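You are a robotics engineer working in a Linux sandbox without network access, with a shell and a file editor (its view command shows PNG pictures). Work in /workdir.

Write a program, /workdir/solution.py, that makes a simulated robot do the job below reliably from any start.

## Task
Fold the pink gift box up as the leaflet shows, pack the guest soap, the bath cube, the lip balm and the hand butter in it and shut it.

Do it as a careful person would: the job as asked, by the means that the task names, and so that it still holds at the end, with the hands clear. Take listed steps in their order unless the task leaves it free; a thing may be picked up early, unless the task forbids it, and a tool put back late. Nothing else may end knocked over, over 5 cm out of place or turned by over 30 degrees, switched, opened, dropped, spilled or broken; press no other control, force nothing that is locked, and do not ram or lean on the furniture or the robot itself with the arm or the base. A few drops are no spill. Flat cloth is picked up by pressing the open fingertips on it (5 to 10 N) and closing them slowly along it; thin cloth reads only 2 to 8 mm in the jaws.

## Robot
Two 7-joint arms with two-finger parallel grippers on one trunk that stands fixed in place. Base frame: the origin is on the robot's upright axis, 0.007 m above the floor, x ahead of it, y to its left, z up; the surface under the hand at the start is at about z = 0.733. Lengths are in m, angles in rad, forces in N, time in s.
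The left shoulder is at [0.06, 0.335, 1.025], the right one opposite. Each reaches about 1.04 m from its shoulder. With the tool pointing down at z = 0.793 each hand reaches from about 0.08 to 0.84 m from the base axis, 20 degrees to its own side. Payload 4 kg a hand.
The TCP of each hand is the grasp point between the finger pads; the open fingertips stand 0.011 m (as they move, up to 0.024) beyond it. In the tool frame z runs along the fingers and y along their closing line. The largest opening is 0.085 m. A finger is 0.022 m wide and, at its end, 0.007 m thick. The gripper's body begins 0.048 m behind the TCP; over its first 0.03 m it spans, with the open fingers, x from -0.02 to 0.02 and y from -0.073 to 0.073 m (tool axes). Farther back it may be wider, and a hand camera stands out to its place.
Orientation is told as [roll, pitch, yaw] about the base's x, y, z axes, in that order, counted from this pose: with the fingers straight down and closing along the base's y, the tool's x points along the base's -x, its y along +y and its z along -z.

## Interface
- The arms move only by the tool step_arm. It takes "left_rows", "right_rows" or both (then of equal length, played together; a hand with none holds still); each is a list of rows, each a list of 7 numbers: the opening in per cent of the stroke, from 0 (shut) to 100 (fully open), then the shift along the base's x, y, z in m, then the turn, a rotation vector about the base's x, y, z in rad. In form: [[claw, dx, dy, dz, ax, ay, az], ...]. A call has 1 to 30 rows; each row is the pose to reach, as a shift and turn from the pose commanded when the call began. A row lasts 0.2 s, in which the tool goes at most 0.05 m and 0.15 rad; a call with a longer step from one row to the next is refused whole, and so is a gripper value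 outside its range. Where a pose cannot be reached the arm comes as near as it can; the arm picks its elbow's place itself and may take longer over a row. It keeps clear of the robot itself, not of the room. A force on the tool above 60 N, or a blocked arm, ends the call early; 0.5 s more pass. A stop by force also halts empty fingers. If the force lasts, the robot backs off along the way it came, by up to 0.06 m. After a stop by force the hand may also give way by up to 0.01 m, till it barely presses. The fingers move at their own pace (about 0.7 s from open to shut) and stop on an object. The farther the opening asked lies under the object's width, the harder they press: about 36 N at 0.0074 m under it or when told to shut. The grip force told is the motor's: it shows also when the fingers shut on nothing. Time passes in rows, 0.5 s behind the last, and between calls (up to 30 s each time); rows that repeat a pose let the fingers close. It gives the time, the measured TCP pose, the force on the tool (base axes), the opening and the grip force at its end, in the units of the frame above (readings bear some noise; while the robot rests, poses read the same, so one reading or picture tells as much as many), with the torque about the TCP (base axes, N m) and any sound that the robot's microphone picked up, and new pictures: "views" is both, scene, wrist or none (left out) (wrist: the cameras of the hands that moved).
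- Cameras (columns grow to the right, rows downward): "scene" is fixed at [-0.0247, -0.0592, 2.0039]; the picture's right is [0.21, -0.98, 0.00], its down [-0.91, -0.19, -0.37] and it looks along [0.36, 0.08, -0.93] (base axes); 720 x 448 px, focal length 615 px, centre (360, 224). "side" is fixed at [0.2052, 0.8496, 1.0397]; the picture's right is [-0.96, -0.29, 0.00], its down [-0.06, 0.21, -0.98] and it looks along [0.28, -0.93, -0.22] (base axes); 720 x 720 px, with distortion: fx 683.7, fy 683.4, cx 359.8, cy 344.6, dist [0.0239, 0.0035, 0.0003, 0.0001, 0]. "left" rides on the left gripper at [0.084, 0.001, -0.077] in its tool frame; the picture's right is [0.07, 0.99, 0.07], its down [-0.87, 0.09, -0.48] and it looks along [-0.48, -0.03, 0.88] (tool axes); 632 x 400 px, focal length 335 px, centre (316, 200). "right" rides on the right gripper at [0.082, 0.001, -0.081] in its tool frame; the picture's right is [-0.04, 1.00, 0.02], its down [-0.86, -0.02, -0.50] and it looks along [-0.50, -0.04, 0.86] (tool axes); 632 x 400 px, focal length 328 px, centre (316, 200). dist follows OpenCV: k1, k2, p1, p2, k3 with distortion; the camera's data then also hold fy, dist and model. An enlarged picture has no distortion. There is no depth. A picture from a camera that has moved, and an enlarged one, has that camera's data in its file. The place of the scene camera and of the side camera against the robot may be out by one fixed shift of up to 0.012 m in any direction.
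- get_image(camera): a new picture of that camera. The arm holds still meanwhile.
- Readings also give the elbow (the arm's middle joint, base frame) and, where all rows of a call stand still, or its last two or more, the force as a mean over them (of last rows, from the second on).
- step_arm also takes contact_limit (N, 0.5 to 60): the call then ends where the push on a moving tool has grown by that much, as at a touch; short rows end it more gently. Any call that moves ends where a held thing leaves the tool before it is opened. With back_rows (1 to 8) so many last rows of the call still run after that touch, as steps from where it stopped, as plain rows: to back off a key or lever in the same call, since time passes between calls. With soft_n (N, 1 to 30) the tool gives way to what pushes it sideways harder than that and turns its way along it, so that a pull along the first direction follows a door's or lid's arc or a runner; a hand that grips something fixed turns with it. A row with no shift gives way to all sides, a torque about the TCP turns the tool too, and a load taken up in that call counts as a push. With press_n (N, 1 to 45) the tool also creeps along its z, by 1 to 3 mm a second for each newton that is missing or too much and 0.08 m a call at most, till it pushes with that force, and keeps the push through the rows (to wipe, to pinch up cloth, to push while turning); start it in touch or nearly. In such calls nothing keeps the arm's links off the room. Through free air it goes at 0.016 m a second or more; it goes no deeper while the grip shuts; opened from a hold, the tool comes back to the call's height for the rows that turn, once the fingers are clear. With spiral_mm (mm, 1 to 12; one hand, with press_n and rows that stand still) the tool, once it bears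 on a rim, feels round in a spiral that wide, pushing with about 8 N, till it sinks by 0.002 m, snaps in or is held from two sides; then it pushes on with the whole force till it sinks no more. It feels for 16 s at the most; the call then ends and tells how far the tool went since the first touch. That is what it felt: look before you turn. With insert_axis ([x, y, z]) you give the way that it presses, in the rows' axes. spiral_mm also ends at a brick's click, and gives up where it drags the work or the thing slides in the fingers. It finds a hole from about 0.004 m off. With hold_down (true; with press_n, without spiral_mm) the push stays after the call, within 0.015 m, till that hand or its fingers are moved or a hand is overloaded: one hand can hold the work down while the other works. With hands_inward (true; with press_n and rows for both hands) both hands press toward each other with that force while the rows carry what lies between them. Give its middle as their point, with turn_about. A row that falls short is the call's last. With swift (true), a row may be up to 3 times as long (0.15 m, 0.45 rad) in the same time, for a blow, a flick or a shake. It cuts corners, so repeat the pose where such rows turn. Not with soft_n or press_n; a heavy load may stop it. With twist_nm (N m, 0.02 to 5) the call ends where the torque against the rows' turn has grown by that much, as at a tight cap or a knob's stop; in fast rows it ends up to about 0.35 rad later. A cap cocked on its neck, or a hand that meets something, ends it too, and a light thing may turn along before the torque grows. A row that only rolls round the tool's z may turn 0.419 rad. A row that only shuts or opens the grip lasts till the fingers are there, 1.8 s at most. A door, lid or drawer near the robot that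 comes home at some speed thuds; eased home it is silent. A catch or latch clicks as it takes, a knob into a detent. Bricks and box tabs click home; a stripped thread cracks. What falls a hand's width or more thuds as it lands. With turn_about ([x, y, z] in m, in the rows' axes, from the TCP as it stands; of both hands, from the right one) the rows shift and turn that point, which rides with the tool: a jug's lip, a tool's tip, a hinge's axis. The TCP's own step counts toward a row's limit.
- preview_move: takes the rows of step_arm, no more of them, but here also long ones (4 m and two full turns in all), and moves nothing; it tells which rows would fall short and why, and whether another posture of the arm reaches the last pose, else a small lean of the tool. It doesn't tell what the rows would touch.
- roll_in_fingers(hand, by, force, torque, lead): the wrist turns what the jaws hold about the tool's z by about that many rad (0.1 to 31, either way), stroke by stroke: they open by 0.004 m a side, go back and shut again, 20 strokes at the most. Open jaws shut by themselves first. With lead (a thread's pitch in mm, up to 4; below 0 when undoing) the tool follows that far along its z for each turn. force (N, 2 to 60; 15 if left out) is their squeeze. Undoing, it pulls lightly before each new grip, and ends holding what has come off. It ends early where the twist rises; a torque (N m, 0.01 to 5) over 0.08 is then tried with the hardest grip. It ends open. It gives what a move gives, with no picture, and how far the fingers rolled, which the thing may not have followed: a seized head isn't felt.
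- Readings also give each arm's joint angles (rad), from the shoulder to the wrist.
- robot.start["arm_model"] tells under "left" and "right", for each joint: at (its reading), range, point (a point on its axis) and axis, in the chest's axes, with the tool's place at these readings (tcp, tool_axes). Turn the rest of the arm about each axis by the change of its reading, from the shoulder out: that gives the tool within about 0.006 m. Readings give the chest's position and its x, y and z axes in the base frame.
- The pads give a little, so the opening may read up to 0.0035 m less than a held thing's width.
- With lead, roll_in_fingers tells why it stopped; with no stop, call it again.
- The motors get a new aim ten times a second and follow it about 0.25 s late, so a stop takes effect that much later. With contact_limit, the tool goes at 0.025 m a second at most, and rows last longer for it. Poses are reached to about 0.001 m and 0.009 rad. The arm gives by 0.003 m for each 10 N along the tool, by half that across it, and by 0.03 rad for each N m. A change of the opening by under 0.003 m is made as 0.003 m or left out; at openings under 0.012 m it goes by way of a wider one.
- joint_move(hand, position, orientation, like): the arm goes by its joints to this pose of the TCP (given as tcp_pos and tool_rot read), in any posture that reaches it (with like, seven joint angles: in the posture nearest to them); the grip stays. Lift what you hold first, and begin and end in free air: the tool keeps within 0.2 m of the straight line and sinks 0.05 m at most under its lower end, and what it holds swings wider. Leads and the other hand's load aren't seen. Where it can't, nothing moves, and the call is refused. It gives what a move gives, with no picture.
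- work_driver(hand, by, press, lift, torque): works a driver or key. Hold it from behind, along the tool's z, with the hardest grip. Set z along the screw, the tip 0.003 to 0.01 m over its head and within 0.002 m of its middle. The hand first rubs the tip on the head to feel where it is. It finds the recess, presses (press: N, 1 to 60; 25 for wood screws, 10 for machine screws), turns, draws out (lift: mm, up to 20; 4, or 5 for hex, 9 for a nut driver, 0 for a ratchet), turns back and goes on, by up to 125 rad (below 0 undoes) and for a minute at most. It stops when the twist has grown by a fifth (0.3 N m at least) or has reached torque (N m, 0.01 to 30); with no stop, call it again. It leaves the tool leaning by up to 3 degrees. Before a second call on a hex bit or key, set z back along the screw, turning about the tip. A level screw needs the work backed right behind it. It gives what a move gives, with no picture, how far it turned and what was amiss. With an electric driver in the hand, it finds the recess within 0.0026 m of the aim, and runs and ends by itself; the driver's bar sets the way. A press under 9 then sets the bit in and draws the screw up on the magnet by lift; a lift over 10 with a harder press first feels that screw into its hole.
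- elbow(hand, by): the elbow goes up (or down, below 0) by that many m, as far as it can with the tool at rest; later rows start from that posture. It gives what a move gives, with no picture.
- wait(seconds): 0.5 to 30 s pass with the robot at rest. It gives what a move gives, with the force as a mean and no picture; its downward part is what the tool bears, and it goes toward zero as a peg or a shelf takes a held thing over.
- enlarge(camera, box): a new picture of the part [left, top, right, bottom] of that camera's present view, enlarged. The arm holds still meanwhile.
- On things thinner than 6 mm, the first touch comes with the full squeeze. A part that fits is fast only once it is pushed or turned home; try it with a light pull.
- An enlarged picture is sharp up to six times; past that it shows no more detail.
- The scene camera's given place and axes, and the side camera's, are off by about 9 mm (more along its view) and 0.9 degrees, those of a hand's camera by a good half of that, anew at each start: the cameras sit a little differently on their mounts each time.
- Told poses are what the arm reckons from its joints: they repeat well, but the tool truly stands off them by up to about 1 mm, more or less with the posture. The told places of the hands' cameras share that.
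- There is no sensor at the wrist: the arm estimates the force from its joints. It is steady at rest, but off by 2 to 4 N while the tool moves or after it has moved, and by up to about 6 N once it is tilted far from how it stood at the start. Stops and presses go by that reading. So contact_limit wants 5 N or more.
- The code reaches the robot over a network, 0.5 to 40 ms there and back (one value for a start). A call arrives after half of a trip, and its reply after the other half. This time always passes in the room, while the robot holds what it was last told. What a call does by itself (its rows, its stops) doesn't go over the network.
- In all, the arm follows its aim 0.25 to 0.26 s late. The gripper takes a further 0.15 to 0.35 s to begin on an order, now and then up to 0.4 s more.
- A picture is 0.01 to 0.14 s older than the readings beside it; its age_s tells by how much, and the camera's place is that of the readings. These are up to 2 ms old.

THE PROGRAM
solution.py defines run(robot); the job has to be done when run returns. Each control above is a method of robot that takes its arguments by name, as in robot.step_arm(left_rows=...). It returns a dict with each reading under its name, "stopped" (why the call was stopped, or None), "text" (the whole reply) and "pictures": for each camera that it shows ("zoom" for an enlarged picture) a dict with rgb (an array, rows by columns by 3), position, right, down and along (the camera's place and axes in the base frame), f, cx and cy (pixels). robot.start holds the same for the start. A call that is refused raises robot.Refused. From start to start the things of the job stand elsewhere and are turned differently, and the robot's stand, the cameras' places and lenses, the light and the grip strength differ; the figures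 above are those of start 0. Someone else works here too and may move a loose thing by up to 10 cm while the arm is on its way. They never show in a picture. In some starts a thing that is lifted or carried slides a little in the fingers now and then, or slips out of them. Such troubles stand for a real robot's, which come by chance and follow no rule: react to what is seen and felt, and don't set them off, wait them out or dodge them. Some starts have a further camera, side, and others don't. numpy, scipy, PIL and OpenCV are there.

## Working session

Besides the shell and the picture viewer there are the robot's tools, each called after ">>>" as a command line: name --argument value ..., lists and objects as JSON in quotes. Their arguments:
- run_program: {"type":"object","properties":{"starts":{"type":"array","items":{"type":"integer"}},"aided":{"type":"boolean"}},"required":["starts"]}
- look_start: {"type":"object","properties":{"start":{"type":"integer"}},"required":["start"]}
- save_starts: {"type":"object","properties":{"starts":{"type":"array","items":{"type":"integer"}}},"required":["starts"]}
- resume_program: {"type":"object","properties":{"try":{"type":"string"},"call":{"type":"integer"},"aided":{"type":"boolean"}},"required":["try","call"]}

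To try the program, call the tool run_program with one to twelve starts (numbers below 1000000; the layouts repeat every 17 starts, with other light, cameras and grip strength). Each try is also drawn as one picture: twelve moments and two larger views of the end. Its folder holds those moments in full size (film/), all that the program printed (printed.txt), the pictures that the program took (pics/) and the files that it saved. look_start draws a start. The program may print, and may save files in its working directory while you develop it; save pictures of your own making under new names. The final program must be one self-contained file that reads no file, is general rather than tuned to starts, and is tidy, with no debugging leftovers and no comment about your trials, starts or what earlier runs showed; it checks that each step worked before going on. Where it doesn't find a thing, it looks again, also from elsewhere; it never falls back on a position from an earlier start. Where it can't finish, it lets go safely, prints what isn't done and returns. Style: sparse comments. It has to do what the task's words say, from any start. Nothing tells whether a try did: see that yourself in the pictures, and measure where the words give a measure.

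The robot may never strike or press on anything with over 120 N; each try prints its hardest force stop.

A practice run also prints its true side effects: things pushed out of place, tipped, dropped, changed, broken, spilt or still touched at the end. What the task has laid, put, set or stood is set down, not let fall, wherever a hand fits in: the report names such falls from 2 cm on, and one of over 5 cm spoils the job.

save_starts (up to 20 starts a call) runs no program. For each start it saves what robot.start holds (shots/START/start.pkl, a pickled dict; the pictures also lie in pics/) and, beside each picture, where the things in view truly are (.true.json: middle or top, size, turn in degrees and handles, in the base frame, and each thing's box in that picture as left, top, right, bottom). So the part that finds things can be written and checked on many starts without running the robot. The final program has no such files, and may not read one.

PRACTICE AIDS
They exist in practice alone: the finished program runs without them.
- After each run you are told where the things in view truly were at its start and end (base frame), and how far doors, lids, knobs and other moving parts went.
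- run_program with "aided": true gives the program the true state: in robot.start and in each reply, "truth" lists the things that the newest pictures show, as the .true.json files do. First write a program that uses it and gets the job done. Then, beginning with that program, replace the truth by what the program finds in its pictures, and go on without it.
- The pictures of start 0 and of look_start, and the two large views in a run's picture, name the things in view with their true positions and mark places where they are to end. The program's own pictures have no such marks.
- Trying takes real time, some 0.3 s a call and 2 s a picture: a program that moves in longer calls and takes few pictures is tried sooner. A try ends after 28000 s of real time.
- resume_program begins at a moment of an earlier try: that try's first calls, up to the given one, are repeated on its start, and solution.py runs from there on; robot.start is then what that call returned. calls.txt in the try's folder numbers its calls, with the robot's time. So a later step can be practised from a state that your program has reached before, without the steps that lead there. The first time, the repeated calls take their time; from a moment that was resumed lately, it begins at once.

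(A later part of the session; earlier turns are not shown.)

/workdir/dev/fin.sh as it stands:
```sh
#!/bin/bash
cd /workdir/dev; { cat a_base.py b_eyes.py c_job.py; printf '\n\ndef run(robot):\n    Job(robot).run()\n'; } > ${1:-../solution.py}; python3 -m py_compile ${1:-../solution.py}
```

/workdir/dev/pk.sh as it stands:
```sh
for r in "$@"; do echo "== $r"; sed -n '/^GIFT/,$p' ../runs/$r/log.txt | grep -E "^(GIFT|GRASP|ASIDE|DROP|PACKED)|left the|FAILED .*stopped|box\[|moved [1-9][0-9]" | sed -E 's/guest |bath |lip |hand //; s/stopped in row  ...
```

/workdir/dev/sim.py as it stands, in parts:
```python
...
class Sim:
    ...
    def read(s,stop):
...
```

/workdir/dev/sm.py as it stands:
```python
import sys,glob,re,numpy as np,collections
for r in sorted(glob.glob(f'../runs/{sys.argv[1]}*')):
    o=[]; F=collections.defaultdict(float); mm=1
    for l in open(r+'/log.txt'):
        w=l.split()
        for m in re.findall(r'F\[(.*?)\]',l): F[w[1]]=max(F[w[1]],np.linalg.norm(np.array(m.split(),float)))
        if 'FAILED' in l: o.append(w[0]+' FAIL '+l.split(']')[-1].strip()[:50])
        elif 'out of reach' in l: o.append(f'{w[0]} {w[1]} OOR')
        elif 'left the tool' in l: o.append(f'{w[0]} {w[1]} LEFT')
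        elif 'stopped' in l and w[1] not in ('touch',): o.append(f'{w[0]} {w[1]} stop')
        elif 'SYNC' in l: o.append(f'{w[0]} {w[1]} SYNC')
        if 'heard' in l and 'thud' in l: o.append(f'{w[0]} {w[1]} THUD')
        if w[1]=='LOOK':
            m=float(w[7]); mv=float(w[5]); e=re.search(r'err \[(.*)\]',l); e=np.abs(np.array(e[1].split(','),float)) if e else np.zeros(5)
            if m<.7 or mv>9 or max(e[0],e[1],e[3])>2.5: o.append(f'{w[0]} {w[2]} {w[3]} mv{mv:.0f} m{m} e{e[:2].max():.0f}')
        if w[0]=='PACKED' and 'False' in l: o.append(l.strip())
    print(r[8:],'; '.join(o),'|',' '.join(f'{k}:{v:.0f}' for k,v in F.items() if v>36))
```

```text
truly, at the end (base frame, m): pink gift box middle [0.447, 0.108, 0.751], turned -89.0 degrees; guest soap middle [0.473, 0.076, 0.762], turned 89.0 degrees; pink gift box inside top [0.451, 0.108, 0.752], turned -89.0 degrees; bath cube middle [0.427, 0.072, 0.763], turned -2.0 degrees; lip balm middle [0.43, 0.146, 0.762], turned -7.0 degrees; hand butter middle [0.471, 0.149, 0.763], turned 174.0 degrees; pink gift box right wall top middle [0.448, 0.02, 0.809], turned to 83.8 degrees (shut 90.0, open 0.0); pink gift box left wall top middle [0.446, 0.196, 0.809], turned to 92.9 degrees (shut 90.0, open 0.0); pink gift box right outer wall middle [0.448, 0.017, 0.78], turned to 89.5 degrees (shut 90.0, open 0.0); pink gift box left outer wall middle [0.446, 0.199, 0.78], turned to 89.5 degrees (shut 90.0, open 0.0); pink gift box right inner wall middle [0.448, 0.024, 0.781], turned to 95.5 degrees (shut 90.0, open 0.0); pink gift box right front ear middle [0.417, 0.02, 0.779], turned to 89.5 degrees (shut 90.0, open 0.0); pink gift box right lid wing middle [0.449, 0.031, 0.786], turned to 95.5 degrees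 (shut 90.0, open 0.0); pink gift box left front ear middle [0.416, 0.195, 0.779], turned to 89.5 degrees (shut 90.0, open 0.0); pink gift box left inner wall middle [0.446, 0.192, 0.78], turned to 86.4 degrees (shut 90.0, open 0.0); pink gift box left lid wing middle [0.447, 0.186, 0.786], turned to 94.9 degrees (shut 90.0, open 0.0)
truly, parts that move: pink gift box right outer wall turns from 90 (shut) to 0 (open) degrees: -0 at the start, -0 to 90.5 on the way, 89.5 at the end; pink gift box front wall turns from 90 (shut) to 0 (open) degrees: 0 at the start, 0 to 146.7 on the way, 89.3 at the end; pink gift box back wall turns from 90 (shut) to 0 (open) degrees: -0 at the start, -0 to 152.5 on the way, 91.1 at the end; pink gift box right front ear turns from 90 (shut) to 0 (open) degrees: -0 at the start, -27.9 to 157.2 on the way, 89.5 at the end; pink gift box right back ear turns from 90 (shut) to 0 (open) degrees: 0 at the start, -46.1 to 158.6 on the way, 89.5 at the end; pink gift box right wall top turns from 90 (shut) to 0 (open) degrees: 0 at the start, -0.1 to 98.7 on the way, 83.8 at the end; pink gift box right inner wall turns from 90 (shut) to 0 (open) degrees: 0 at the start, -0.2 to 110.2 on the way, 95.5 at the end; pink gift box left outer wall turns from 90 (shut) to 0 (open) degrees: -0 at the start, -0.1 to 90.4 on the way, 89.5 at the end
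516.1 FAILED ['hover'] an arm was stopped: stopped in row 4 (right hand): the held thing left the tool; the commanded pose is now the
The box is folded, packed and shut.

start 356: the program ran to its end; ended at 689 s after 459 calls; force stops 0; side effects: none; picture: runs/059_start356/film.png
truly, at the start (base frame, m): pink gift box middle [0.409, 0.134, 0.74], turned -137.0 degrees; guest soap middle [0.45, -0.234, 0.752], turned -4.0 degrees; pink gift box inside top [0.411, 0.131, 0.741], turned -137.0 degrees; bath cube middle [0.337, -0.277, 0.754], turned -104.0 degrees; lip balm middle [0.351, -0.215, 0.752], turned -98.0 degrees; hand butter middle [0.437, -0.292, 0.754], turned -98.0 degrees; pink gift box right back ear middle [0.383, -0.001, 0.74], turned to 0.0 degrees (shut 90.0, open 0.0); pink gift box right outer wall middle [0.321, 0.052, 0.74], turned to -0.0 degrees (shut 90.0, open 0.0); pink gift box right wall top middle [0.297, 0.03, 0.74], turned to 0.0 degrees (shut 90.0, open 0.0); gift tray middle [0.394, -0.253, 0.745], turned -98.0 degrees; pink gift box back wall middle [0.465, 0.073, 0.74], turned to -0.0 degrees (shut 90.0, open 0.0); pink gift box right inner wall middle [0.274, 0.009, 0.74], turned to 0.0 degrees (shut 90.0, open 0.0); pink gift box right lid wing middle [0.448, -0.055, 0.74], turned to 0.0 degrees (shut 90.0, open 0.0); pink gift box right front ear middle [0.272, 0.118, 0.74], turned to -0.0 degrees (shut 90.0, open 0.0); pink gift box lid middle [0.521, 0.014, 0.74], turned to -0.0 degrees (shut 90.0, open 0.0); pink gift box front wall middle [0.352, 0.195, 0.74], turned to 0.0 degrees (shut 90.0, open 0.0)
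truly, at the end (base frame, m): pink gift box middle [0.445, 0.111, 0.74], turned -90.0 degrees; guest soap middle [0.468, 0.078, 0.751], turned 90.0 degrees; pink gift box inside top [0.449, 0.111, 0.741], turned -90.0 degrees; bath cube middle [0.422, 0.074, 0.753], turned -1.0 degrees; lip balm middle [0.426, 0.147, 0.751], turned -10.0 degrees; hand butter middle [0.468, 0.146, 0.752], turned -16.0 degrees; pink gift box left wall top middle [0.445, 0.199, 0.798], turned to 93.0 degrees (shut 90.0, open 0.0); pink gift box right wall top middle [0.446, 0.023, 0.798], turned to 92.8 degrees (shut 90.0, open 0.0); pink gift box left outer wall middle [0.445, 0.202, 0.769], turned to 89.5 degrees (shut 90.0, open 0.0); pink gift box right outer wall middle [0.446, 0.02, 0.769], turned to 89.5 degrees (shut 90.0, open 0.0); pink gift box left front ear middle [0.414, 0.198, 0.768], turned to 89.5 degrees (shut 90.0, open 0.0); pink gift box left inner wall middle [0.445, 0.195, 0.769], turned to 86.3 degrees (shut 90.0, open 0.0); pink gift box left lid wing middle [0.445, 0.189, 0.775], turned to 95.0 degrees (shut 90.0, open 0.0); pink gift box right front ear middle [0.415, 0.023, 0.768], turned to 89.5 degrees (shut 90.0, open 0.0); pink gift box right inner wall middle [0.445, 0.027, 0.769], turned to 86.5 degrees (shut 90.0, open 0.0); pink gift box left back ear middle [0.474, 0.199, 0.767], turned to 89.5 degrees (shut 90.0, open 0.0)
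truly, parts that move: pink gift box right back ear turns from 90 (shut) to 0 (open) degrees: 0 at the start, -36.1 to 157.8 on the way, 89.5 at the end; pink gift box right outer wall turns from 90 (shut) to 0 (open) degrees: -0 at the start, -0 to 90.4 on the way, 89.5 at the end; pink gift box right wall top turns from 90 (shut) to 0 (open) degrees: 0 at the start, 0 to 98.5 on the way, 92.8 at the end; pink gift box back wall turns from 90 (shut) to 0 (open) degrees: -0 at the start, -0 to 150.8 on the way, 91 at the end; pink gift box right inner wall turns from 90 (shut) to 0 (open) degrees: 0 at the start, 0 to 108.7 on the way, 86.5 at the end; pink gift box right lid wing turns from 90 (shut) to 0 (open) degrees: 0 at the start, -12.9 to 164.8 on the way, 96.3 at the end; pink gift box right front ear turns from 90 (shut) to 0 (open) degrees: -0 at the start, -27.9 to 156.1 on the way, 89.5 at the end; pink gift box lid turns from 90 (shut) to 0 (open) degrees: -0 at the start, -1.6 to 91.5 on the way, 91.4 at the end
The box is folded, packed and shut.

start 357: the program ran to its end; ended at 690 s after 468 calls; force stops 0; side effects: none; picture: runs/059_start357/film.png
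truly, at the start (base frame, m): pink gift box middle [0.401, 0.168, 0.735], turned -143.0 degrees; guest soap middle [0.443, -0.129, 0.747], turned 4.0 degrees; pink gift box inside top [0.404, 0.165, 0.736], turned -143.0 degrees; bath cube middle [0.348, -0.189, 0.749], turned -96.0 degrees; lip balm middle [0.353, -0.122, 0.747], turned -90.0 degrees; hand butter middle [0.437, -0.191, 0.748], turned -90.0 degrees; pink gift box left back ear middle [0.539, 0.171, 0.735], turned to 0.0 degrees (shut 90.0, open 0.0); pink gift box left outer wall middle [0.497, 0.241, 0.735], turned to -0.0 degrees (shut 90.0, open 0.0); pink gift box left wall top middle [0.522, 0.261, 0.735], turned to 0.0 degrees (shut 90.0, open 0.0); pink gift box left inner wall middle [0.548, 0.28, 0.735], turned to 0.0 degrees (shut 90.0, open 0.0); pink gift box back wall middle [0.452, 0.102, 0.735], turned to -0.0 degrees (shut 90.0, open 0.0); pink gift box left lid wing middle [0.582, 0.098, 0.735], turned to 0.0 degrees (shut 90.0, open 0.0); pink gift box left front ear middle [0.44, 0.3, 0.735], turned to -0.0 degrees (shut 90.0, open 0.0); pink gift box lid middle [0.502, 0.037, 0.735], turned to -0.0 degrees (shut 90.0, open 0.0); pink gift box front wall middle [0.351, 0.233, 0.735], turned to 0.0 degrees (shut 90.0, open 0.0); leaflet middle [0.766, 0.119, 0.866], turned -100.0 degrees
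truly, at the end (base frame, m): pink gift box middle [0.445, 0.112, 0.735], turned -88.0 degrees; guest soap middle [0.468, 0.08, 0.746], turned 91.0 degrees; pink gift box inside top [0.449, 0.112, 0.736], turned -88.0 degrees; bath cube middle [0.424, 0.075, 0.748], turned 1.0 degrees; lip balm middle [0.426, 0.146, 0.746], turned -8.0 degrees; hand butter middle [0.467, 0.15, 0.747], turned -12.0 degrees; pink gift box left wall top middle [0.443, 0.199, 0.793], turned to 93.0 degrees (shut 90.0, open 0.0); pink gift box right wall top middle [0.448, 0.024, 0.793], turned to 91.5 degrees (shut 90.0, open 0.0); pink gift box left outer wall middle [0.443, 0.203, 0.764], turned to 89.5 degrees (shut 90.0, open 0.0); pink gift box right outer wall middle [0.448, 0.021, 0.764], turned to 89.5 degrees (shut 90.0, open 0.0); pink gift box left front ear middle [0.412, 0.198, 0.763], turned to 89.5 degrees (shut 90.0, open 0.0); pink gift box left inner wall middle [0.443, 0.196, 0.764], turned to 86.3 degrees (shut 90.0, open 0.0); pink gift box left lid wing middle [0.444, 0.189, 0.769], turned to 95.1 degrees (shut 90.0, open 0.0); pink gift box right front ear middle [0.417, 0.023, 0.763], turned to 89.5 degrees (shut 90.0, open 0.0); pink gift box right inner wall middle [0.448, 0.028, 0.764], turned to 87.7 degrees (shut 90.0, open 0.0); pink gift box left back ear middle [0.473, 0.2, 0.762], turned to 89.5 degrees (shut 90.0, open 0.0)
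truly, parts that move: pink gift box left back ear turns from 90 (shut) to 0 (open) degrees: 0 at the start, -34.9 to 157.7 on the way, 89.5 at the end; pink gift box left outer wall turns from 90 (shut) to 0 (open) degrees: -0 at the start, -0.1 to 90.4 on the way, 89.5 at the end; pink gift box left wall top turns from 90 (shut) to 0 (open) degrees: 0 at the start, 0 to 98.9 on the way, 93 at the end; pink gift box left inner wall turns from 90 (shut) to 0 (open) degrees: 0 at the start, 0 to 97.8 on the way, 86.3 at the end; pink gift box back wall turns from 90 (shut) to 0 (open) degrees: -0 at the start, -0 to 150.7 on the way, 91.1 at the end; pink gift box left lid wing turns from 90 (shut) to 0 (open) degrees: 0 at the start, 0 to 161 on the way, 95.1 at the end; pink gift box left front ear turns from 90 (shut) to 0 (open) degrees: -0 at the start, -27.8 to 158.1 on the way, 89.5 at the end; pink gift box lid turns from 90 (shut) to 0 (open) degrees: -0 at the start, -1.7 to 91.4 on the way, 91.4 at the end
The box is folded, packed and shut.

start 358: the program ran to its end; ended at 693 s after 466 calls; force stops 0; side effects: none; picture: runs/059_start358/film.png
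truly, at the start (base frame, m): pink gift box middle [0.464, 0.179, 0.736], turned -106.0 degrees; guest soap middle [0.473, -0.147, 0.749], turned -16.0 degrees; pink gift box inside top [0.467, 0.178, 0.738], turned -106.0 degrees; bath cube middle [0.357, -0.168, 0.75], turned -116.0 degrees; lip balm middle [0.384, -0.109, 0.748], turned -110.0 degrees; hand butter middle [0.447, -0.203, 0.75], turned -110.0 degrees; pink gift box back wall middle [0.544, 0.156, 0.736], turned to -0.0 degrees (shut 90.0, open 0.0); pink gift box lid middle [0.622, 0.134, 0.736], turned to -0.0 degrees (shut 90.0, open 0.0); pink gift box right back ear middle [0.512, 0.049, 0.736], turned to 0.0 degrees (shut 90.0, open 0.0); pink gift box left back ear middle [0.573, 0.263, 0.736], turned to 0.0 degrees (shut 90.0, open 0.0); pink gift box right outer wall middle [0.431, 0.063, 0.736], turned to -0.0 degrees (shut 90.0, open 0.0); pink gift box left outer wall middle [0.496, 0.294, 0.736], turned to -0.0 degrees (shut 90.0, open 0.0); pink gift box right lid wing middle [0.595, 0.037, 0.736], turned to 0.0 degrees (shut 90.0, open 0.0); pink gift box front wall middle [0.384, 0.201, 0.736], turned to 0.0 degrees (shut 90.0, open 0.0); pink gift box left lid wing middle [0.65, 0.23, 0.736], turned to 0.0 degrees (shut 90.0, open 0.0); pink gift box right wall top middle [0.422, 0.032, 0.736], turned to 0.0 degrees (shut 90.0, open 0.0)
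truly, at the end (base frame, m): pink gift box middle [0.446, 0.11, 0.736], turned -89.0 degrees; guest soap middle [0.471, 0.078, 0.748], turned 90.0 degrees; pink gift box inside top [0.45, 0.11, 0.738], turned -89.0 degrees; bath cube middle [0.425, 0.074, 0.75], turned 0.0 degrees; lip balm middle [0.425, 0.146, 0.747], turned -35.0 degrees; hand butter middle [0.467, 0.147, 0.749], turned -35.0 degrees; pink gift box left wall top middle [0.445, 0.198, 0.794], turned to 92.9 degrees (shut 90.0, open 0.0); pink gift box right wall top middle [0.448, 0.022, 0.794], turned to 91.8 degrees (shut 90.0, open 0.0); pink gift box left outer wall middle [0.445, 0.201, 0.766], turned to 89.5 degrees (shut 90.0, open 0.0); pink gift box right outer wall middle [0.448, 0.019, 0.766], turned to 89.5 degrees (shut 90.0, open 0.0); pink gift box left front ear middle [0.414, 0.197, 0.764], turned to 89.5 degrees (shut 90.0, open 0.0); pink gift box left inner wall middle [0.445, 0.194, 0.765], turned to 86.4 degrees (shut 90.0, open 0.0); pink gift box right front ear middle [0.418, 0.022, 0.764], turned to 89.5 degrees (shut 90.0, open 0.0); pink gift box left lid wing middle [0.446, 0.187, 0.771], turned to 95.8 degrees (shut 90.0, open 0.0); pink gift box right inner wall middle [0.448, 0.026, 0.766], turned to 87.5 degrees (shut 90.0, open 0.0); pink gift box right lid wing middle [0.449, 0.031, 0.771], turned to 91.8 degrees (shut 90.0, open 0.0)
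truly, parts that move: pink gift box back wall turns from 90 (shut) to 0 (open) degrees: -0 at the start, -0 to 149.7 on the way, 91.1 at the end; pink gift box lid turns from 90 (shut) to 0 (open) degrees: -0 at the start, -1.7 to 91.5 on the way, 91.4 at the end; pink gift box right back ear turns from 90 (shut) to 0 (open) degrees: 0 at the start, -30.2 to 155.2 on the way, 89.5 at the end; pink gift box left back ear turns from 90 (shut) to 0 (open) degrees: 0 at the start, -30.2 to 153.9 on the way, 89.5 at the end; pink gift box right outer wall turns from 90 (shut) to 0 (open) degrees: -0 at the start, -0 to 90.4 on the way, 89.5 at the end; pink gift box left outer wall turns from 90 (shut) to 0 (open) degrees: -0 at the start, -0.1 to 90.5 on the way, 89.5 at the end; pink gift box right lid wing turns from 90 (shut) to 0 (open) degrees: 0 at the start, -19.2 to 161.4 on the way, 91.8 at the end; pink gift box front wall turns from 90 (shut) to 0 (open) degrees: 0 at the start, 0 to 146.3 on the way, 89.3 at the end
The box is folded, packed and shut.

start 335: the program ran to its end; ended at 711 s after 486 calls; force stops 0; side effects: none; picture: runs/059_start335/film.png
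truly, at the start (base frame, m): pink gift box middle [0.413, 0.28, 0.743], turned -69.0 degrees; guest soap middle [0.505, -0.035, 0.756], turned 12.0 degrees; pink gift box inside top [0.416, 0.281, 0.744], turned -69.0 degrees; bath cube middle [0.416, -0.112, 0.757], turned -88.0 degrees; lip balm middle [0.411, -0.042, 0.755], turned -82.0 degrees; hand butter middle [0.509, -0.1, 0.757], turned -82.0 degrees; pink gift box back wall middle [0.491, 0.309, 0.743], turned to -0.0 degrees (shut 90.0, open 0.0); pink gift box right back ear middle [0.528, 0.204, 0.743], turned to 0.0 degrees (shut 90.0, open 0.0); gift tray middle [0.46, -0.07, 0.748], turned -82.0 degrees; pink gift box right outer wall middle [0.455, 0.167, 0.743], turned to -0.0 degrees (shut 90.0, open 0.0); pink gift box lid middle [0.567, 0.337, 0.743], turned to -0.0 degrees (shut 90.0, open 0.0); pink gift box right wall top middle [0.466, 0.137, 0.743], turned to 0.0 degrees (shut 90.0, open 0.0); pink gift box right lid wing middle [0.603, 0.243, 0.743], turned to 0.0 degrees (shut 90.0, open 0.0); pink gift box front wall middle [0.335, 0.251, 0.743], turned to 0.0 degrees (shut 90.0, open 0.0); pink gift box left back ear middle [0.45, 0.412, 0.743], turned to 0.0 degrees (shut 90.0, open 0.0); pink gift box right front ear middle [0.375, 0.147, 0.743], turned to -0.0 degrees (shut 90.0, open 0.0)
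truly, at the end (base frame, m): pink gift box middle [0.445, 0.141, 0.743], turned -90.0 degrees; guest soap middle [0.468, 0.108, 0.755], turned 90.0 degrees; pink gift box inside top [0.449, 0.141, 0.744], turned -90.0 degrees; bath cube middle [0.423, 0.105, 0.756], turned -1.0 degrees; lip balm middle [0.425, 0.178, 0.754], turned -7.0 degrees; hand butter middle [0.468, 0.179, 0.756], turned 6.0 degrees; pink gift box left wall top middle [0.445, 0.229, 0.801], turned to 93.0 degrees (shut 90.0, open 0.0); pink gift box right wall top middle [0.446, 0.054, 0.801], turned to 85.0 degrees (shut 90.0, open 0.0); gift tray middle [0.46, -0.07, 0.748], turned -82.0 degrees; pink gift box left outer wall middle [0.445, 0.232, 0.772], turned to 89.5 degrees (shut 90.0, open 0.0); pink gift box right outer wall middle [0.446, 0.05, 0.772], turned to 89.5 degrees (shut 90.0, open 0.0); pink gift box left front ear middle [0.414, 0.229, 0.771], turned to 89.5 degrees (shut 90.0, open 0.0); pink gift box left inner wall middle [0.445, 0.225, 0.772], turned to 86.3 degrees (shut 90.0, open 0.0); pink gift box right inner wall middle [0.446, 0.058, 0.773], turned to 94.3 degrees (shut 90.0, open 0.0); pink gift box left lid wing middle [0.445, 0.219, 0.778], turned to 94.1 degrees (shut 90.0, open 0.0); pink gift box right front ear middle [0.415, 0.054, 0.771], turned to 89.5 degrees (shut 90.0, open 0.0)
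truly, parts that move: pink gift box back wall turns from 90 (shut) to 0 (open) degrees: -0 at the start, -0 to 149.6 on the way, 91.1 at the end; pink gift box right back ear turns from 90 (shut) to 0 (open) degrees: 0 at the start, -29.3 to 155.2 on the way, 89.5 at the end; pink gift box right outer wall turns from 90 (shut) to 0 (open) degrees: -0 at the start, -0 to 90.4 on the way, 89.5 at the end; pink gift box lid turns from 90 (shut) to 0 (open) degrees: -0 at the start, -1.4 to 91.4 on the way, 91.3 at the end; pink gift box right wall top turns from 90 (shut) to 0 (open) degrees: 0 at the start, 0 to 98.5 on the way, 85 at the end; pink gift box right lid wing turns from 90 (shut) to 0 (open) degrees: 0 at the start, -15.7 to 164.7 on the way, 95.5 at the end; pink gift box front wall turns from 90 (shut) to 0 (open) degrees: 0 at the start, 0 to 145.5 on the way, 89.3 at the end; pink gift box left back ear turns from 90 (shut) to 0 (open) degrees: 0 at the start, -29.3 to 155.5 on the way, 89.5 at the end
The box is folded, packed and shut.
```

```bash
cd /workdir/dev && python3 sm.py 059; for r in ../runs/059*; do grep -hE " put " $r/log.txt | grep -v "left the tool" | cut -c1-110 | head -4; done | head -30; python3 - <<'E'
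import json,glob
for r in sorted(glob.glob('../runs/059*')):
    s=json.loads(open(r+'/states.txt').readlines()[-1])['T']
    print(r[-3:],s['lid']['now'],s['tuck flap']['now'],end=' | ')
E
```

```text
059_start335 81.9 d11 ck_crease mv4 m0.89 e3; 155.7 d14 back_wall mv11 m0.92 e0; 286.5 d23 lift_side mv4 m0.82 e4 | 
059_start350 152.8 d14 back_wall mv12 m0.87 e0; 713.4 d65 close_lid mv11 m0.93 e0 | 
059_start351 91.0 d11 ck_crease mv6 m0.92 e3; 168.2 d14 back_wall mv10 m0.94 e0; 449.4 put LEFT; 449.4 FAIL an arm was stopped: stopped in row 9 (right hand):; PACKED bath cube False [299 -20 16]; 480.1 grasp stop; 737.2 close_lid SYNC | 
059_start352 293.6 d23 lift_side mv3 m0.77 e3; 700.6 close_lid SYNC | 
059_start353 285.5 d23 lift_side mv3 m0.84 e3; 397.1 fold SYNC; 733.9 close_lid SYNC | 
059_start354 79.9 d11 ck_crease mv4 m0.91 e3; 151.8 d14 back_wall mv10 m0.94 e0; 692.3 close_lid SYNC | left_side:38
059_start355 315.6 d28 lift_side mv3 m0.81 e3; 512.0 grasp stop; 516.1 put LEFT; 516.1 FAIL an arm was stopped: stopped in row 4 (right hand):; PACKED hand butter False [428 -62 16]; 620.2 d62 tuck_flap mv2 m0.88 e4; 735.9 close_lid SYNC; 739.0 d71 close_lid mv2 m0.84 e3 | 
059_start356 80.5 d11 ck_crease mv5 m0.92 e3; 283.6 d23 lift_side mv3 m0.78 e3; 389.9 fold SYNC; 686.3 close_lid SYNC | 
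059_start357 686.4 close_lid SYNC | left_side:36
059_start358 153.1 d14 back_wall mv10 m0.83 e0; 393.1 overlook SYNC; 689.5 close_lid SYNC | 
417.9 put Rgap52.9
420.3 put Rgap52.9 bw=89
422.6 put Rgap52.9
450.0 put Rgap31.6
424.8 put Rgap52.5
427.2 put Rgap52.5 bw=89
429.5 put Rgap52.5
459.8 put Rgap35.6
419.1 put Rgap58.7 bw=89
421.2 put Rgap58.7
423.5 put Rgap58.7
490.0 put Rgap37.5
426.4 put Rgap52.8
428.9 put Rgap52.8
431.2 put Rgap52.8
458.8 put Rgap31.6
456.6 put Rgap55.3
458.7 put Rgap55.3
461.0 put Re[-0 1 4]F[-1 -0 7] Rgap55.3
490.5 put Rgap34.5
408.4 put Rgap52.4
410.5 put Rgap52.4
412.8 put Re[-0 0 4]F[2 -2 8] Rgap52.4
443.7 put Rgap34.0
416.8 put Rgap52.8
418.9 put Rgap52.8
421.3 put Rgap52.8
450.7 put Rgap34.8
410.9 put Rgap52.5
413.1 put Rgap52.5 bw=89
335 91.4 88.2 | 350 91.3 88.3 | 351 91.4 88.2 | 352 91.3 88.3 | 353 91.3 88.3 | 354 91.3 88.2 | 355 91.4 88.1 | 356 91.4 88.1 | 357 91.4 88.2 | 358 91.4 88.1 | 
```

```bash
cd /workdir/dev && bash pk.sh 059_start351 059_start355 | grep -v "box\[" ; grep -h "grasp" ../runs/059_start35[15]/log.txt | grep -v "grasp Rgap" | cut -c1-220
```

```text
== 059_start351
GIFT d33 soap [303 31] 58x37x20 flat err [-0 -0] z14 tilt 0
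GRASP spin 74 w 58 gap 58.7 asked 52.7 F 21 True
PACKED soap True [33 22 13]
GIFT d38 cube [384 -51] 38x38x23 flat err [0 0] z16 tilt 0
GRASP spin 84 w 38 gap 36.7 asked 30.7 F 20 True
449.4 put Re[106 -0 -0]F[2 -1 -2] Rrot[6 7 -39] the held thing left the tool
449.4 FAILED ['hover'] an arm was stopped: the held thing left the tool
PACKED cube False [299 -20 16]
GIFT d45 cube [299 -21] 40x39x23 flat err [1 -0] z16 tilt 0
GRASP spin 142 w 39 gap 37.5 asked 31.5 F 20 True
PACKED cube True [35 -21 16]
GIFT d50 balm [317 -59] 38x37x18 flat err [0 0] z13 tilt 0
GRASP spin 84 w 38 gap 38.0 asked 32.0 F 20 True
PACKED balm True [-38 -21 12]
GIFT d55 butter [370 39] 36x36x22 flat err [-0 1] z14 tilt 0
GRASP spin 84 w 36 gap 36.5 asked 30.5 F 18 True
PACKED butter True [-36 22 14]
== 059_start355
GIFT d33 soap [351 49] 54x36x20 flat err [-0 -1] z16 tilt 0
GRASP spin 76 w 54 gap 52.8 asked 46.8 F 17 True
PACKED soap True [32 25 14]
GIFT d38 cube [428 39] 37x34x23 flat err [-0 0] z16 tilt 0
GRASP spin 76 w 34 gap 34.8 asked 28.8 F 17 True
PACKED cube True [35 -20 15]
GIFT d43 balm [360 -38] 33x33x18 flat err [1 -1] z15 tilt 0
GRASP spin 73 w 33 gap 34.1 asked 28.1 F 18 True
PACKED balm True [-38 -17 14]
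GIFT d48 butter [423 -47] 35x35x22 flat err [-0 -1] z16 tilt 0
GRASP spin 69 w 35 gap 35.9 asked 29.9 F 17 True
516.1 put Re[223 -24 3]F[-0 2 0] Rrot[9 11 -59] the held thing left the tool
516.1 FAILED ['hover'] an arm was stopped: the held thing left the tool
PACKED butter False [428 -62 16]
GIFT d55 butter [427 -62] 35x35x22 flat err [-0 -1] z16 tilt 0
GRASP spin 80 w 35 gap 38.0 asked 32.0 F 16 True
PACKED butter True [-40 24 15]
480.1 grasp Re[0 0 4]F[2 0 0] stopped in row 7 (right hand): the force on the tool changed by as much as was asked; the commanded pose now lies on the row's line, as far along as the tool got
512.0 grasp Re[-0 0 3]F[-1 -1 -1] stopped in row 7 (right hand): the force on the tool changed by as much as was asked; the commanded pose now lies on the row's line, as far along as the tool got
```

```bash
cd /workdir/dev && mkdir -p bak3 && cp a_base.py b_eyes.py c_job.py d_dev.py bak3/ && ./fin.sh && awk 'length>120{print FILENAME": "FNR}' ../solution.py; wc -l ../solution.py; python3 - <<'E'
import ast,re,collections
src=open('../solution.py').read(); t=ast.parse(src)
names=collections.Counter(re.findall(r'[A-Za-z_]\w*',src))
for n in ast.walk(t):
    if isinstance(n,(ast.FunctionDef,ast.ClassDef)) and names[n.name]<2: print('unused',n.name)
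    if isinstance(n,ast.Name) and isinstance(n.ctx,ast.Store) and names[n.id]<2: print('unused var',n.id)
    if isinstance(n,ast.alias) and names[(n.asname or n.name)]<2: print('unused import',n.name)
print([l for l in src.splitlines() if re.search(r'truth|open\(|pickle|#|print',l)])
E
md5sum ../solution.py
```

```text
1410 ../solution.py
['def footprint(outline, height):', '    """The footprints of whatever has this gift\'s colour and about its size, the likeliest first."""', '            spot = footprint(outline, gift.size[2])', '    """The footprint, if any, of the gift on whichever face explains the masks of its colour."""', '    return [footprint(cv2.convexHull(np.float32(corners[:, :2])), np.ptp(corners[:, 2]))] if overlap > .5 else []', '    """The footprint, if any, of a tin that lies on its lid near this place, by the pale disc of its base."""', '    return [footprint(cv2.convexHull(np.float32(middles[best, :2].mean(0) + rim[:, :2])), height)]', '        """Looks down on the place, and from the side too if the gift does not lie flat; gives footprints and view."""', '                print(f\'Not done: {", ".join(what for what, _ in steps[i:])} ({trouble}).\')', "        print('The box is folded, packed and shut.')"]
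5f760e72ca7c027f83d23b0d4e63786d  ../solution.py
```

>>> run_program --starts '[400,401,402,403,404,405,406,407,408,409]'

```text
start 400: the program ran to its end; ended at 718 s after 475 calls; force stops 0; side effects: none; picture: runs/060_start400/film.png
truly, at the start (base frame, m): pink gift box middle [0.396, 0.293, 0.744], turned -102.0 degrees; guest soap middle [0.421, -0.048, 0.756], turned -2.0 degrees; pink gift box inside top [0.4, 0.292, 0.745], turned -102.0 degrees; bath cube middle [0.321, -0.1, 0.758], turned -102.0 degrees; lip balm middle [0.333, -0.033, 0.755], turned -96.0 degrees; hand butter middle [0.41, -0.111, 0.757], turned -96.0 degrees; gift tray middle [0.372, -0.071, 0.749], turned -96.0 degrees; pink gift box back wall middle [0.478, 0.276, 0.744], turned to -0.0 degrees (shut 90.0, open 0.0); pink gift box left outer wall middle [0.421, 0.41, 0.744], turned to -0.0 degrees (shut 90.0, open 0.0); pink gift box left back ear middle [0.499, 0.385, 0.744], turned to 0.0 degrees (shut 90.0, open 0.0); pink gift box left wall top middle [0.427, 0.442, 0.744], turned to 0.0 degrees (shut 90.0, open 0.0); pink gift box front wall middle [0.315, 0.31, 0.744], turned to 0.0 degrees (shut 90.0, open 0.0); pink gift box left front ear middle [0.339, 0.418, 0.744], turned to -0.0 degrees (shut 90.0, open 0.0); pink gift box lid middle [0.557, 0.259, 0.744], turned to -0.0 degrees (shut 90.0, open 0.0); pink gift box left lid wing middle [0.578, 0.358, 0.744], turned to 0.0 degrees (shut 90.0, open 0.0); pink gift box left inner wall middle [0.434, 0.473, 0.744], turned to 0.0 degrees (shut 90.0, open 0.0)
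truly, at the end (base frame, m): pink gift box middle [0.447, 0.145, 0.744], turned -89.0 degrees; guest soap middle [0.471, 0.113, 0.755], turned 90.0 degrees; pink gift box inside top [0.451, 0.145, 0.745], turned -89.0 degrees; bath cube middle [0.427, 0.109, 0.757], turned -1.0 degrees; lip balm middle [0.429, 0.182, 0.754], turned -20.0 degrees; hand butter middle [0.471, 0.182, 0.756], turned -20.0 degrees; pink gift box right wall top middle [0.448, 0.057, 0.802], turned to 86.2 degrees (shut 90.0, open 0.0); pink gift box left wall top middle [0.446, 0.233, 0.802], turned to 93.3 degrees (shut 90.0, open 0.0); pink gift box right outer wall middle [0.448, 0.054, 0.773], turned to 89.5 degrees (shut 90.0, open 0.0); pink gift box left outer wall middle [0.446, 0.236, 0.773], turned to 89.5 degrees (shut 90.0, open 0.0); pink gift box right front ear middle [0.418, 0.057, 0.772], turned to 89.5 degrees (shut 90.0, open 0.0); pink gift box right inner wall middle [0.448, 0.061, 0.774], turned to 93.0 degrees (shut 90.0, open 0.0); pink gift box left front ear middle [0.416, 0.232, 0.772], turned to 89.5 degrees (shut 90.0, open 0.0); pink gift box left inner wall middle [0.446, 0.229, 0.773], turned to 86.0 degrees (shut 90.0, open 0.0); pink gift box right lid wing middle [0.449, 0.068, 0.779], turned to 95.1 degrees (shut 90.0, open 0.0); gift tray middle [0.372, -0.071, 0.749], turned -96.0 degrees
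truly, parts that move: pink gift box back wall turns from 90 (shut) to 0 (open) degrees: -0 at the start, -0 to 153.9 on the way, 91.1 at the end; pink gift box left outer wall turns from 90 (shut) to 0 (open) degrees: -0 at the start, -0.1 to 90.4 on the way, 89.5 at the end; pink gift box left back ear turns from 90 (shut) to 0 (open) degrees: 0 at the start, -50.4 to 155.8 on the way, 89.5 at the end; pink gift box left wall top turns from 90 (shut) to 0 (open) degrees: 0 at the start, 0 to 98.2 on the way, 93.3 at the end; pink gift box front wall turns from 90 (shut) to 0 (open) degrees: 0 at the start, 0 to 147.1 on the way, 89.3 at the end; pink gift box left front ear turns from 90 (shut) to 0 (open) degrees: -0 at the start, -28.6 to 161.4 on the way, 89.5 at the end; pink gift box lid turns from 90 (shut) to 0 (open) degrees: -0 at the start, -4.4 to 91.4 on the way, 91.3 at the end; pink gift box left lid wing turns from 90 (shut) to 0 (open) degrees: 0 at the start, 0 to 163.3 on the way, 96.5 at the end
The box is folded, packed and shut.

start 401: the program ran to its end; ended at 726 s after 474 calls; force stops 0; side effects: none; picture: runs/060_start401/film.png
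truly, at the start (base frame, m): pink gift box middle [0.375, 0.281, 0.738], turned -109.0 degrees; guest soap middle [0.453, -0.014, 0.751], turned 18.0 degrees; pink gift box inside top [0.378, 0.28, 0.74], turned -109.0 degrees; bath cube middle [0.371, -0.101, 0.752], turned -82.0 degrees; lip balm middle [0.359, -0.03, 0.749], turned -76.0 degrees; hand butter middle [0.464, -0.08, 0.75], turned -76.0 degrees; pink gift box left lid wing middle [0.563, 0.324, 0.738], turned to 0.0 degrees (shut 90.0, open 0.0); pink gift box left back ear middle [0.487, 0.36, 0.738], turned to 0.0 degrees (shut 90.0, open 0.0); pink gift box lid middle [0.53, 0.229, 0.738], turned to -0.0 degrees (shut 90.0, open 0.0); pink gift box back wall middle [0.453, 0.255, 0.738], turned to -0.0 degrees (shut 90.0, open 0.0); pink gift box left outer wall middle [0.413, 0.395, 0.738], turned to -0.0 degrees (shut 90.0, open 0.0); pink gift box left wall top middle [0.423, 0.426, 0.738], turned to 0.0 degrees (shut 90.0, open 0.0); pink gift box tuck flap middle [0.604, 0.204, 0.738], turned to -0.0 degrees (shut 90.0, open 0.0); pink gift box left inner wall middle [0.433, 0.456, 0.738], turned to 0.0 degrees (shut 90.0, open 0.0); leaflet middle [0.792, 0.216, 0.87], turned -80.0 degrees; pink gift box right lid wing middle [0.499, 0.133, 0.738], turned to 0.0 degrees (shut 90.0, open 0.0)
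truly, at the end (base frame, m): pink gift box middle [0.446, 0.15, 0.738], turned -89.0 degrees; guest soap middle [0.47, 0.118, 0.75], turned 89.0 degrees; pink gift box inside top [0.45, 0.15, 0.74], turned -89.0 degrees; bath cube middle [0.426, 0.114, 0.751], turned -1.0 degrees; lip balm middle [0.429, 0.188, 0.748], turned 3.0 degrees; hand butter middle [0.47, 0.187, 0.75], turned 8.0 degrees; pink gift box right wall top middle [0.447, 0.063, 0.796], turned to 91.0 degrees (shut 90.0, open 0.0); pink gift box left wall top middle [0.445, 0.238, 0.796], turned to 90.5 degrees (shut 90.0, open 0.0); gift tray middle [0.412, -0.054, 0.743], turned -76.0 degrees; pink gift box right outer wall middle [0.447, 0.059, 0.768], turned to 89.5 degrees (shut 90.0, open 0.0); pink gift box left outer wall middle [0.445, 0.241, 0.768], turned to 89.5 degrees (shut 90.0, open 0.0); pink gift box left front ear middle [0.415, 0.238, 0.766], turned to 89.5 degrees (shut 90.0, open 0.0); pink gift box right front ear middle [0.417, 0.062, 0.766], turned to 89.5 degrees (shut 90.0, open 0.0); pink gift box right inner wall middle [0.447, 0.067, 0.768], turned to 88.3 degrees (shut 90.0, open 0.0); pink gift box left inner wall middle [0.446, 0.234, 0.768], turned to 88.8 degrees (shut 90.0, open 0.0); pink gift box right lid wing middle [0.448, 0.073, 0.773], turned to 94.6 degrees (shut 90.0, open 0.0)
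truly, parts that move: pink gift box left lid wing turns from 90 (shut) to 0 (open) degrees: 0 at the start, 0 to 159.5 on the way, 94.3 at the end; pink gift box left back ear turns from 90 (shut) to 0 (open) degrees: 0 at the start, -47 to 155.4 on the way, 89.5 at the end; pink gift box lid turns from 90 (shut) to 0 (open) degrees: -0 at the start, -2.7 to 91.4 on the way, 91.4 at the end; pink gift box back wall turns from 90 (shut) to 0 (open) degrees: -0 at the start, -0 to 153 on the way, 91.1 at the end; pink gift box left outer wall turns from 90 (shut) to 0 (open) degrees: -0 at the start, -0.1 to 90.5 on the way, 89.5 at the end; pink gift box left wall top turns from 90 (shut) to 0 (open) degrees: 0 at the start, 0 to 98.1 on the way, 90.5 at the end; pink gift box tuck flap turns from 90 (shut) to 0 (open) degrees: -0 at the start, -0 to 119.8 on the way, 88.2 at the end; pink gift box left inner wall turns from 90 (shut) to 0 (open) degrees: 0 at the start, 0 to 110.3 on the way, 88.8 at the end
The box is folded, packed and shut.

start 402: the program ran to its end; ended at 711 s after 466 calls; force stops 0; side effects: none; picture: runs/060_start402/film.png
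truly, at the start (base frame, m): pink gift box middle [0.363, 0.053, 0.746], turned -114.0 degrees; guest soap middle [0.418, -0.242, 0.758], turned 14.0 degrees; pink gift box inside top [0.367, 0.052, 0.748], turned -114.0 degrees; bath cube middle [0.334, -0.319, 0.76], turned -86.0 degrees; lip balm middle [0.327, -0.251, 0.757], turned -80.0 degrees; hand butter middle [0.424, -0.306, 0.758], turned -80.0 degrees; pink gift box lid middle [0.513, -0.014, 0.746], turned to -0.0 degrees (shut 90.0, open 0.0); pink gift box left lid wing middle [0.555, 0.078, 0.746], turned to 0.0 degrees (shut 90.0, open 0.0); pink gift box tuck flap middle [0.584, -0.046, 0.746], turned to -0.0 degrees (shut 90.0, open 0.0); pink gift box back wall middle [0.439, 0.019, 0.746], turned to -0.0 degrees (shut 90.0, open 0.0); leaflet middle [0.793, -0.035, 0.877], turned -90.0 degrees; pink gift box left back ear middle [0.483, 0.121, 0.746], turned to 0.0 degrees (shut 90.0, open 0.0); pink gift box right lid wing middle [0.473, -0.106, 0.746], turned to 0.0 degrees (shut 90.0, open 0.0); gift tray middle [0.376, -0.277, 0.75], turned -80.0 degrees; pink gift box right back ear middle [0.392, -0.081, 0.746], turned to 0.0 degrees (shut 90.0, open 0.0); pink gift box left outer wall middle [0.413, 0.163, 0.746], turned to -0.0 degrees (shut 90.0, open 0.0)
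truly, at the end (base frame, m): pink gift box middle [0.446, 0.084, 0.746], turned -89.0 degrees; guest soap middle [0.469, 0.051, 0.757], turned 90.0 degrees; pink gift box inside top [0.45, 0.085, 0.748], turned -89.0 degrees; bath cube middle [0.426, 0.049, 0.76], turned -1.0 degrees; lip balm middle [0.426, 0.121, 0.756], turned -6.0 degrees; hand butter middle [0.469, 0.122, 0.758], turned 1.0 degrees; pink gift box left wall top middle [0.444, 0.172, 0.804], turned to 92.8 degrees (shut 90.0, open 0.0); pink gift box right wall top middle [0.448, -0.003, 0.804], turned to 93.0 degrees (shut 90.0, open 0.0); pink gift box left outer wall middle [0.444, 0.175, 0.775], turned to 89.5 degrees (shut 90.0, open 0.0); pink gift box right outer wall middle [0.448, -0.007, 0.775], turned to 89.5 degrees (shut 90.0, open 0.0); pink gift box left front ear middle [0.413, 0.171, 0.774], turned to 89.5 degrees (shut 90.0, open 0.0); pink gift box left inner wall middle [0.444, 0.168, 0.775], turned to 86.5 degrees (shut 90.0, open 0.0); pink gift box right front ear middle [0.417, -0.004, 0.774], turned to 89.5 degrees (shut 90.0, open 0.0); pink gift box left lid wing middle [0.445, 0.162, 0.781], turned to 94.7 degrees (shut 90.0, open 0.0); pink gift box right inner wall middle [0.448, 0.001, 0.775], turned to 86.3 degrees (shut 90.0, open 0.0); pink gift box right lid wing middle [0.448, 0.007, 0.781], turned to 95.8 degrees (shut 90.0, open 0.0)
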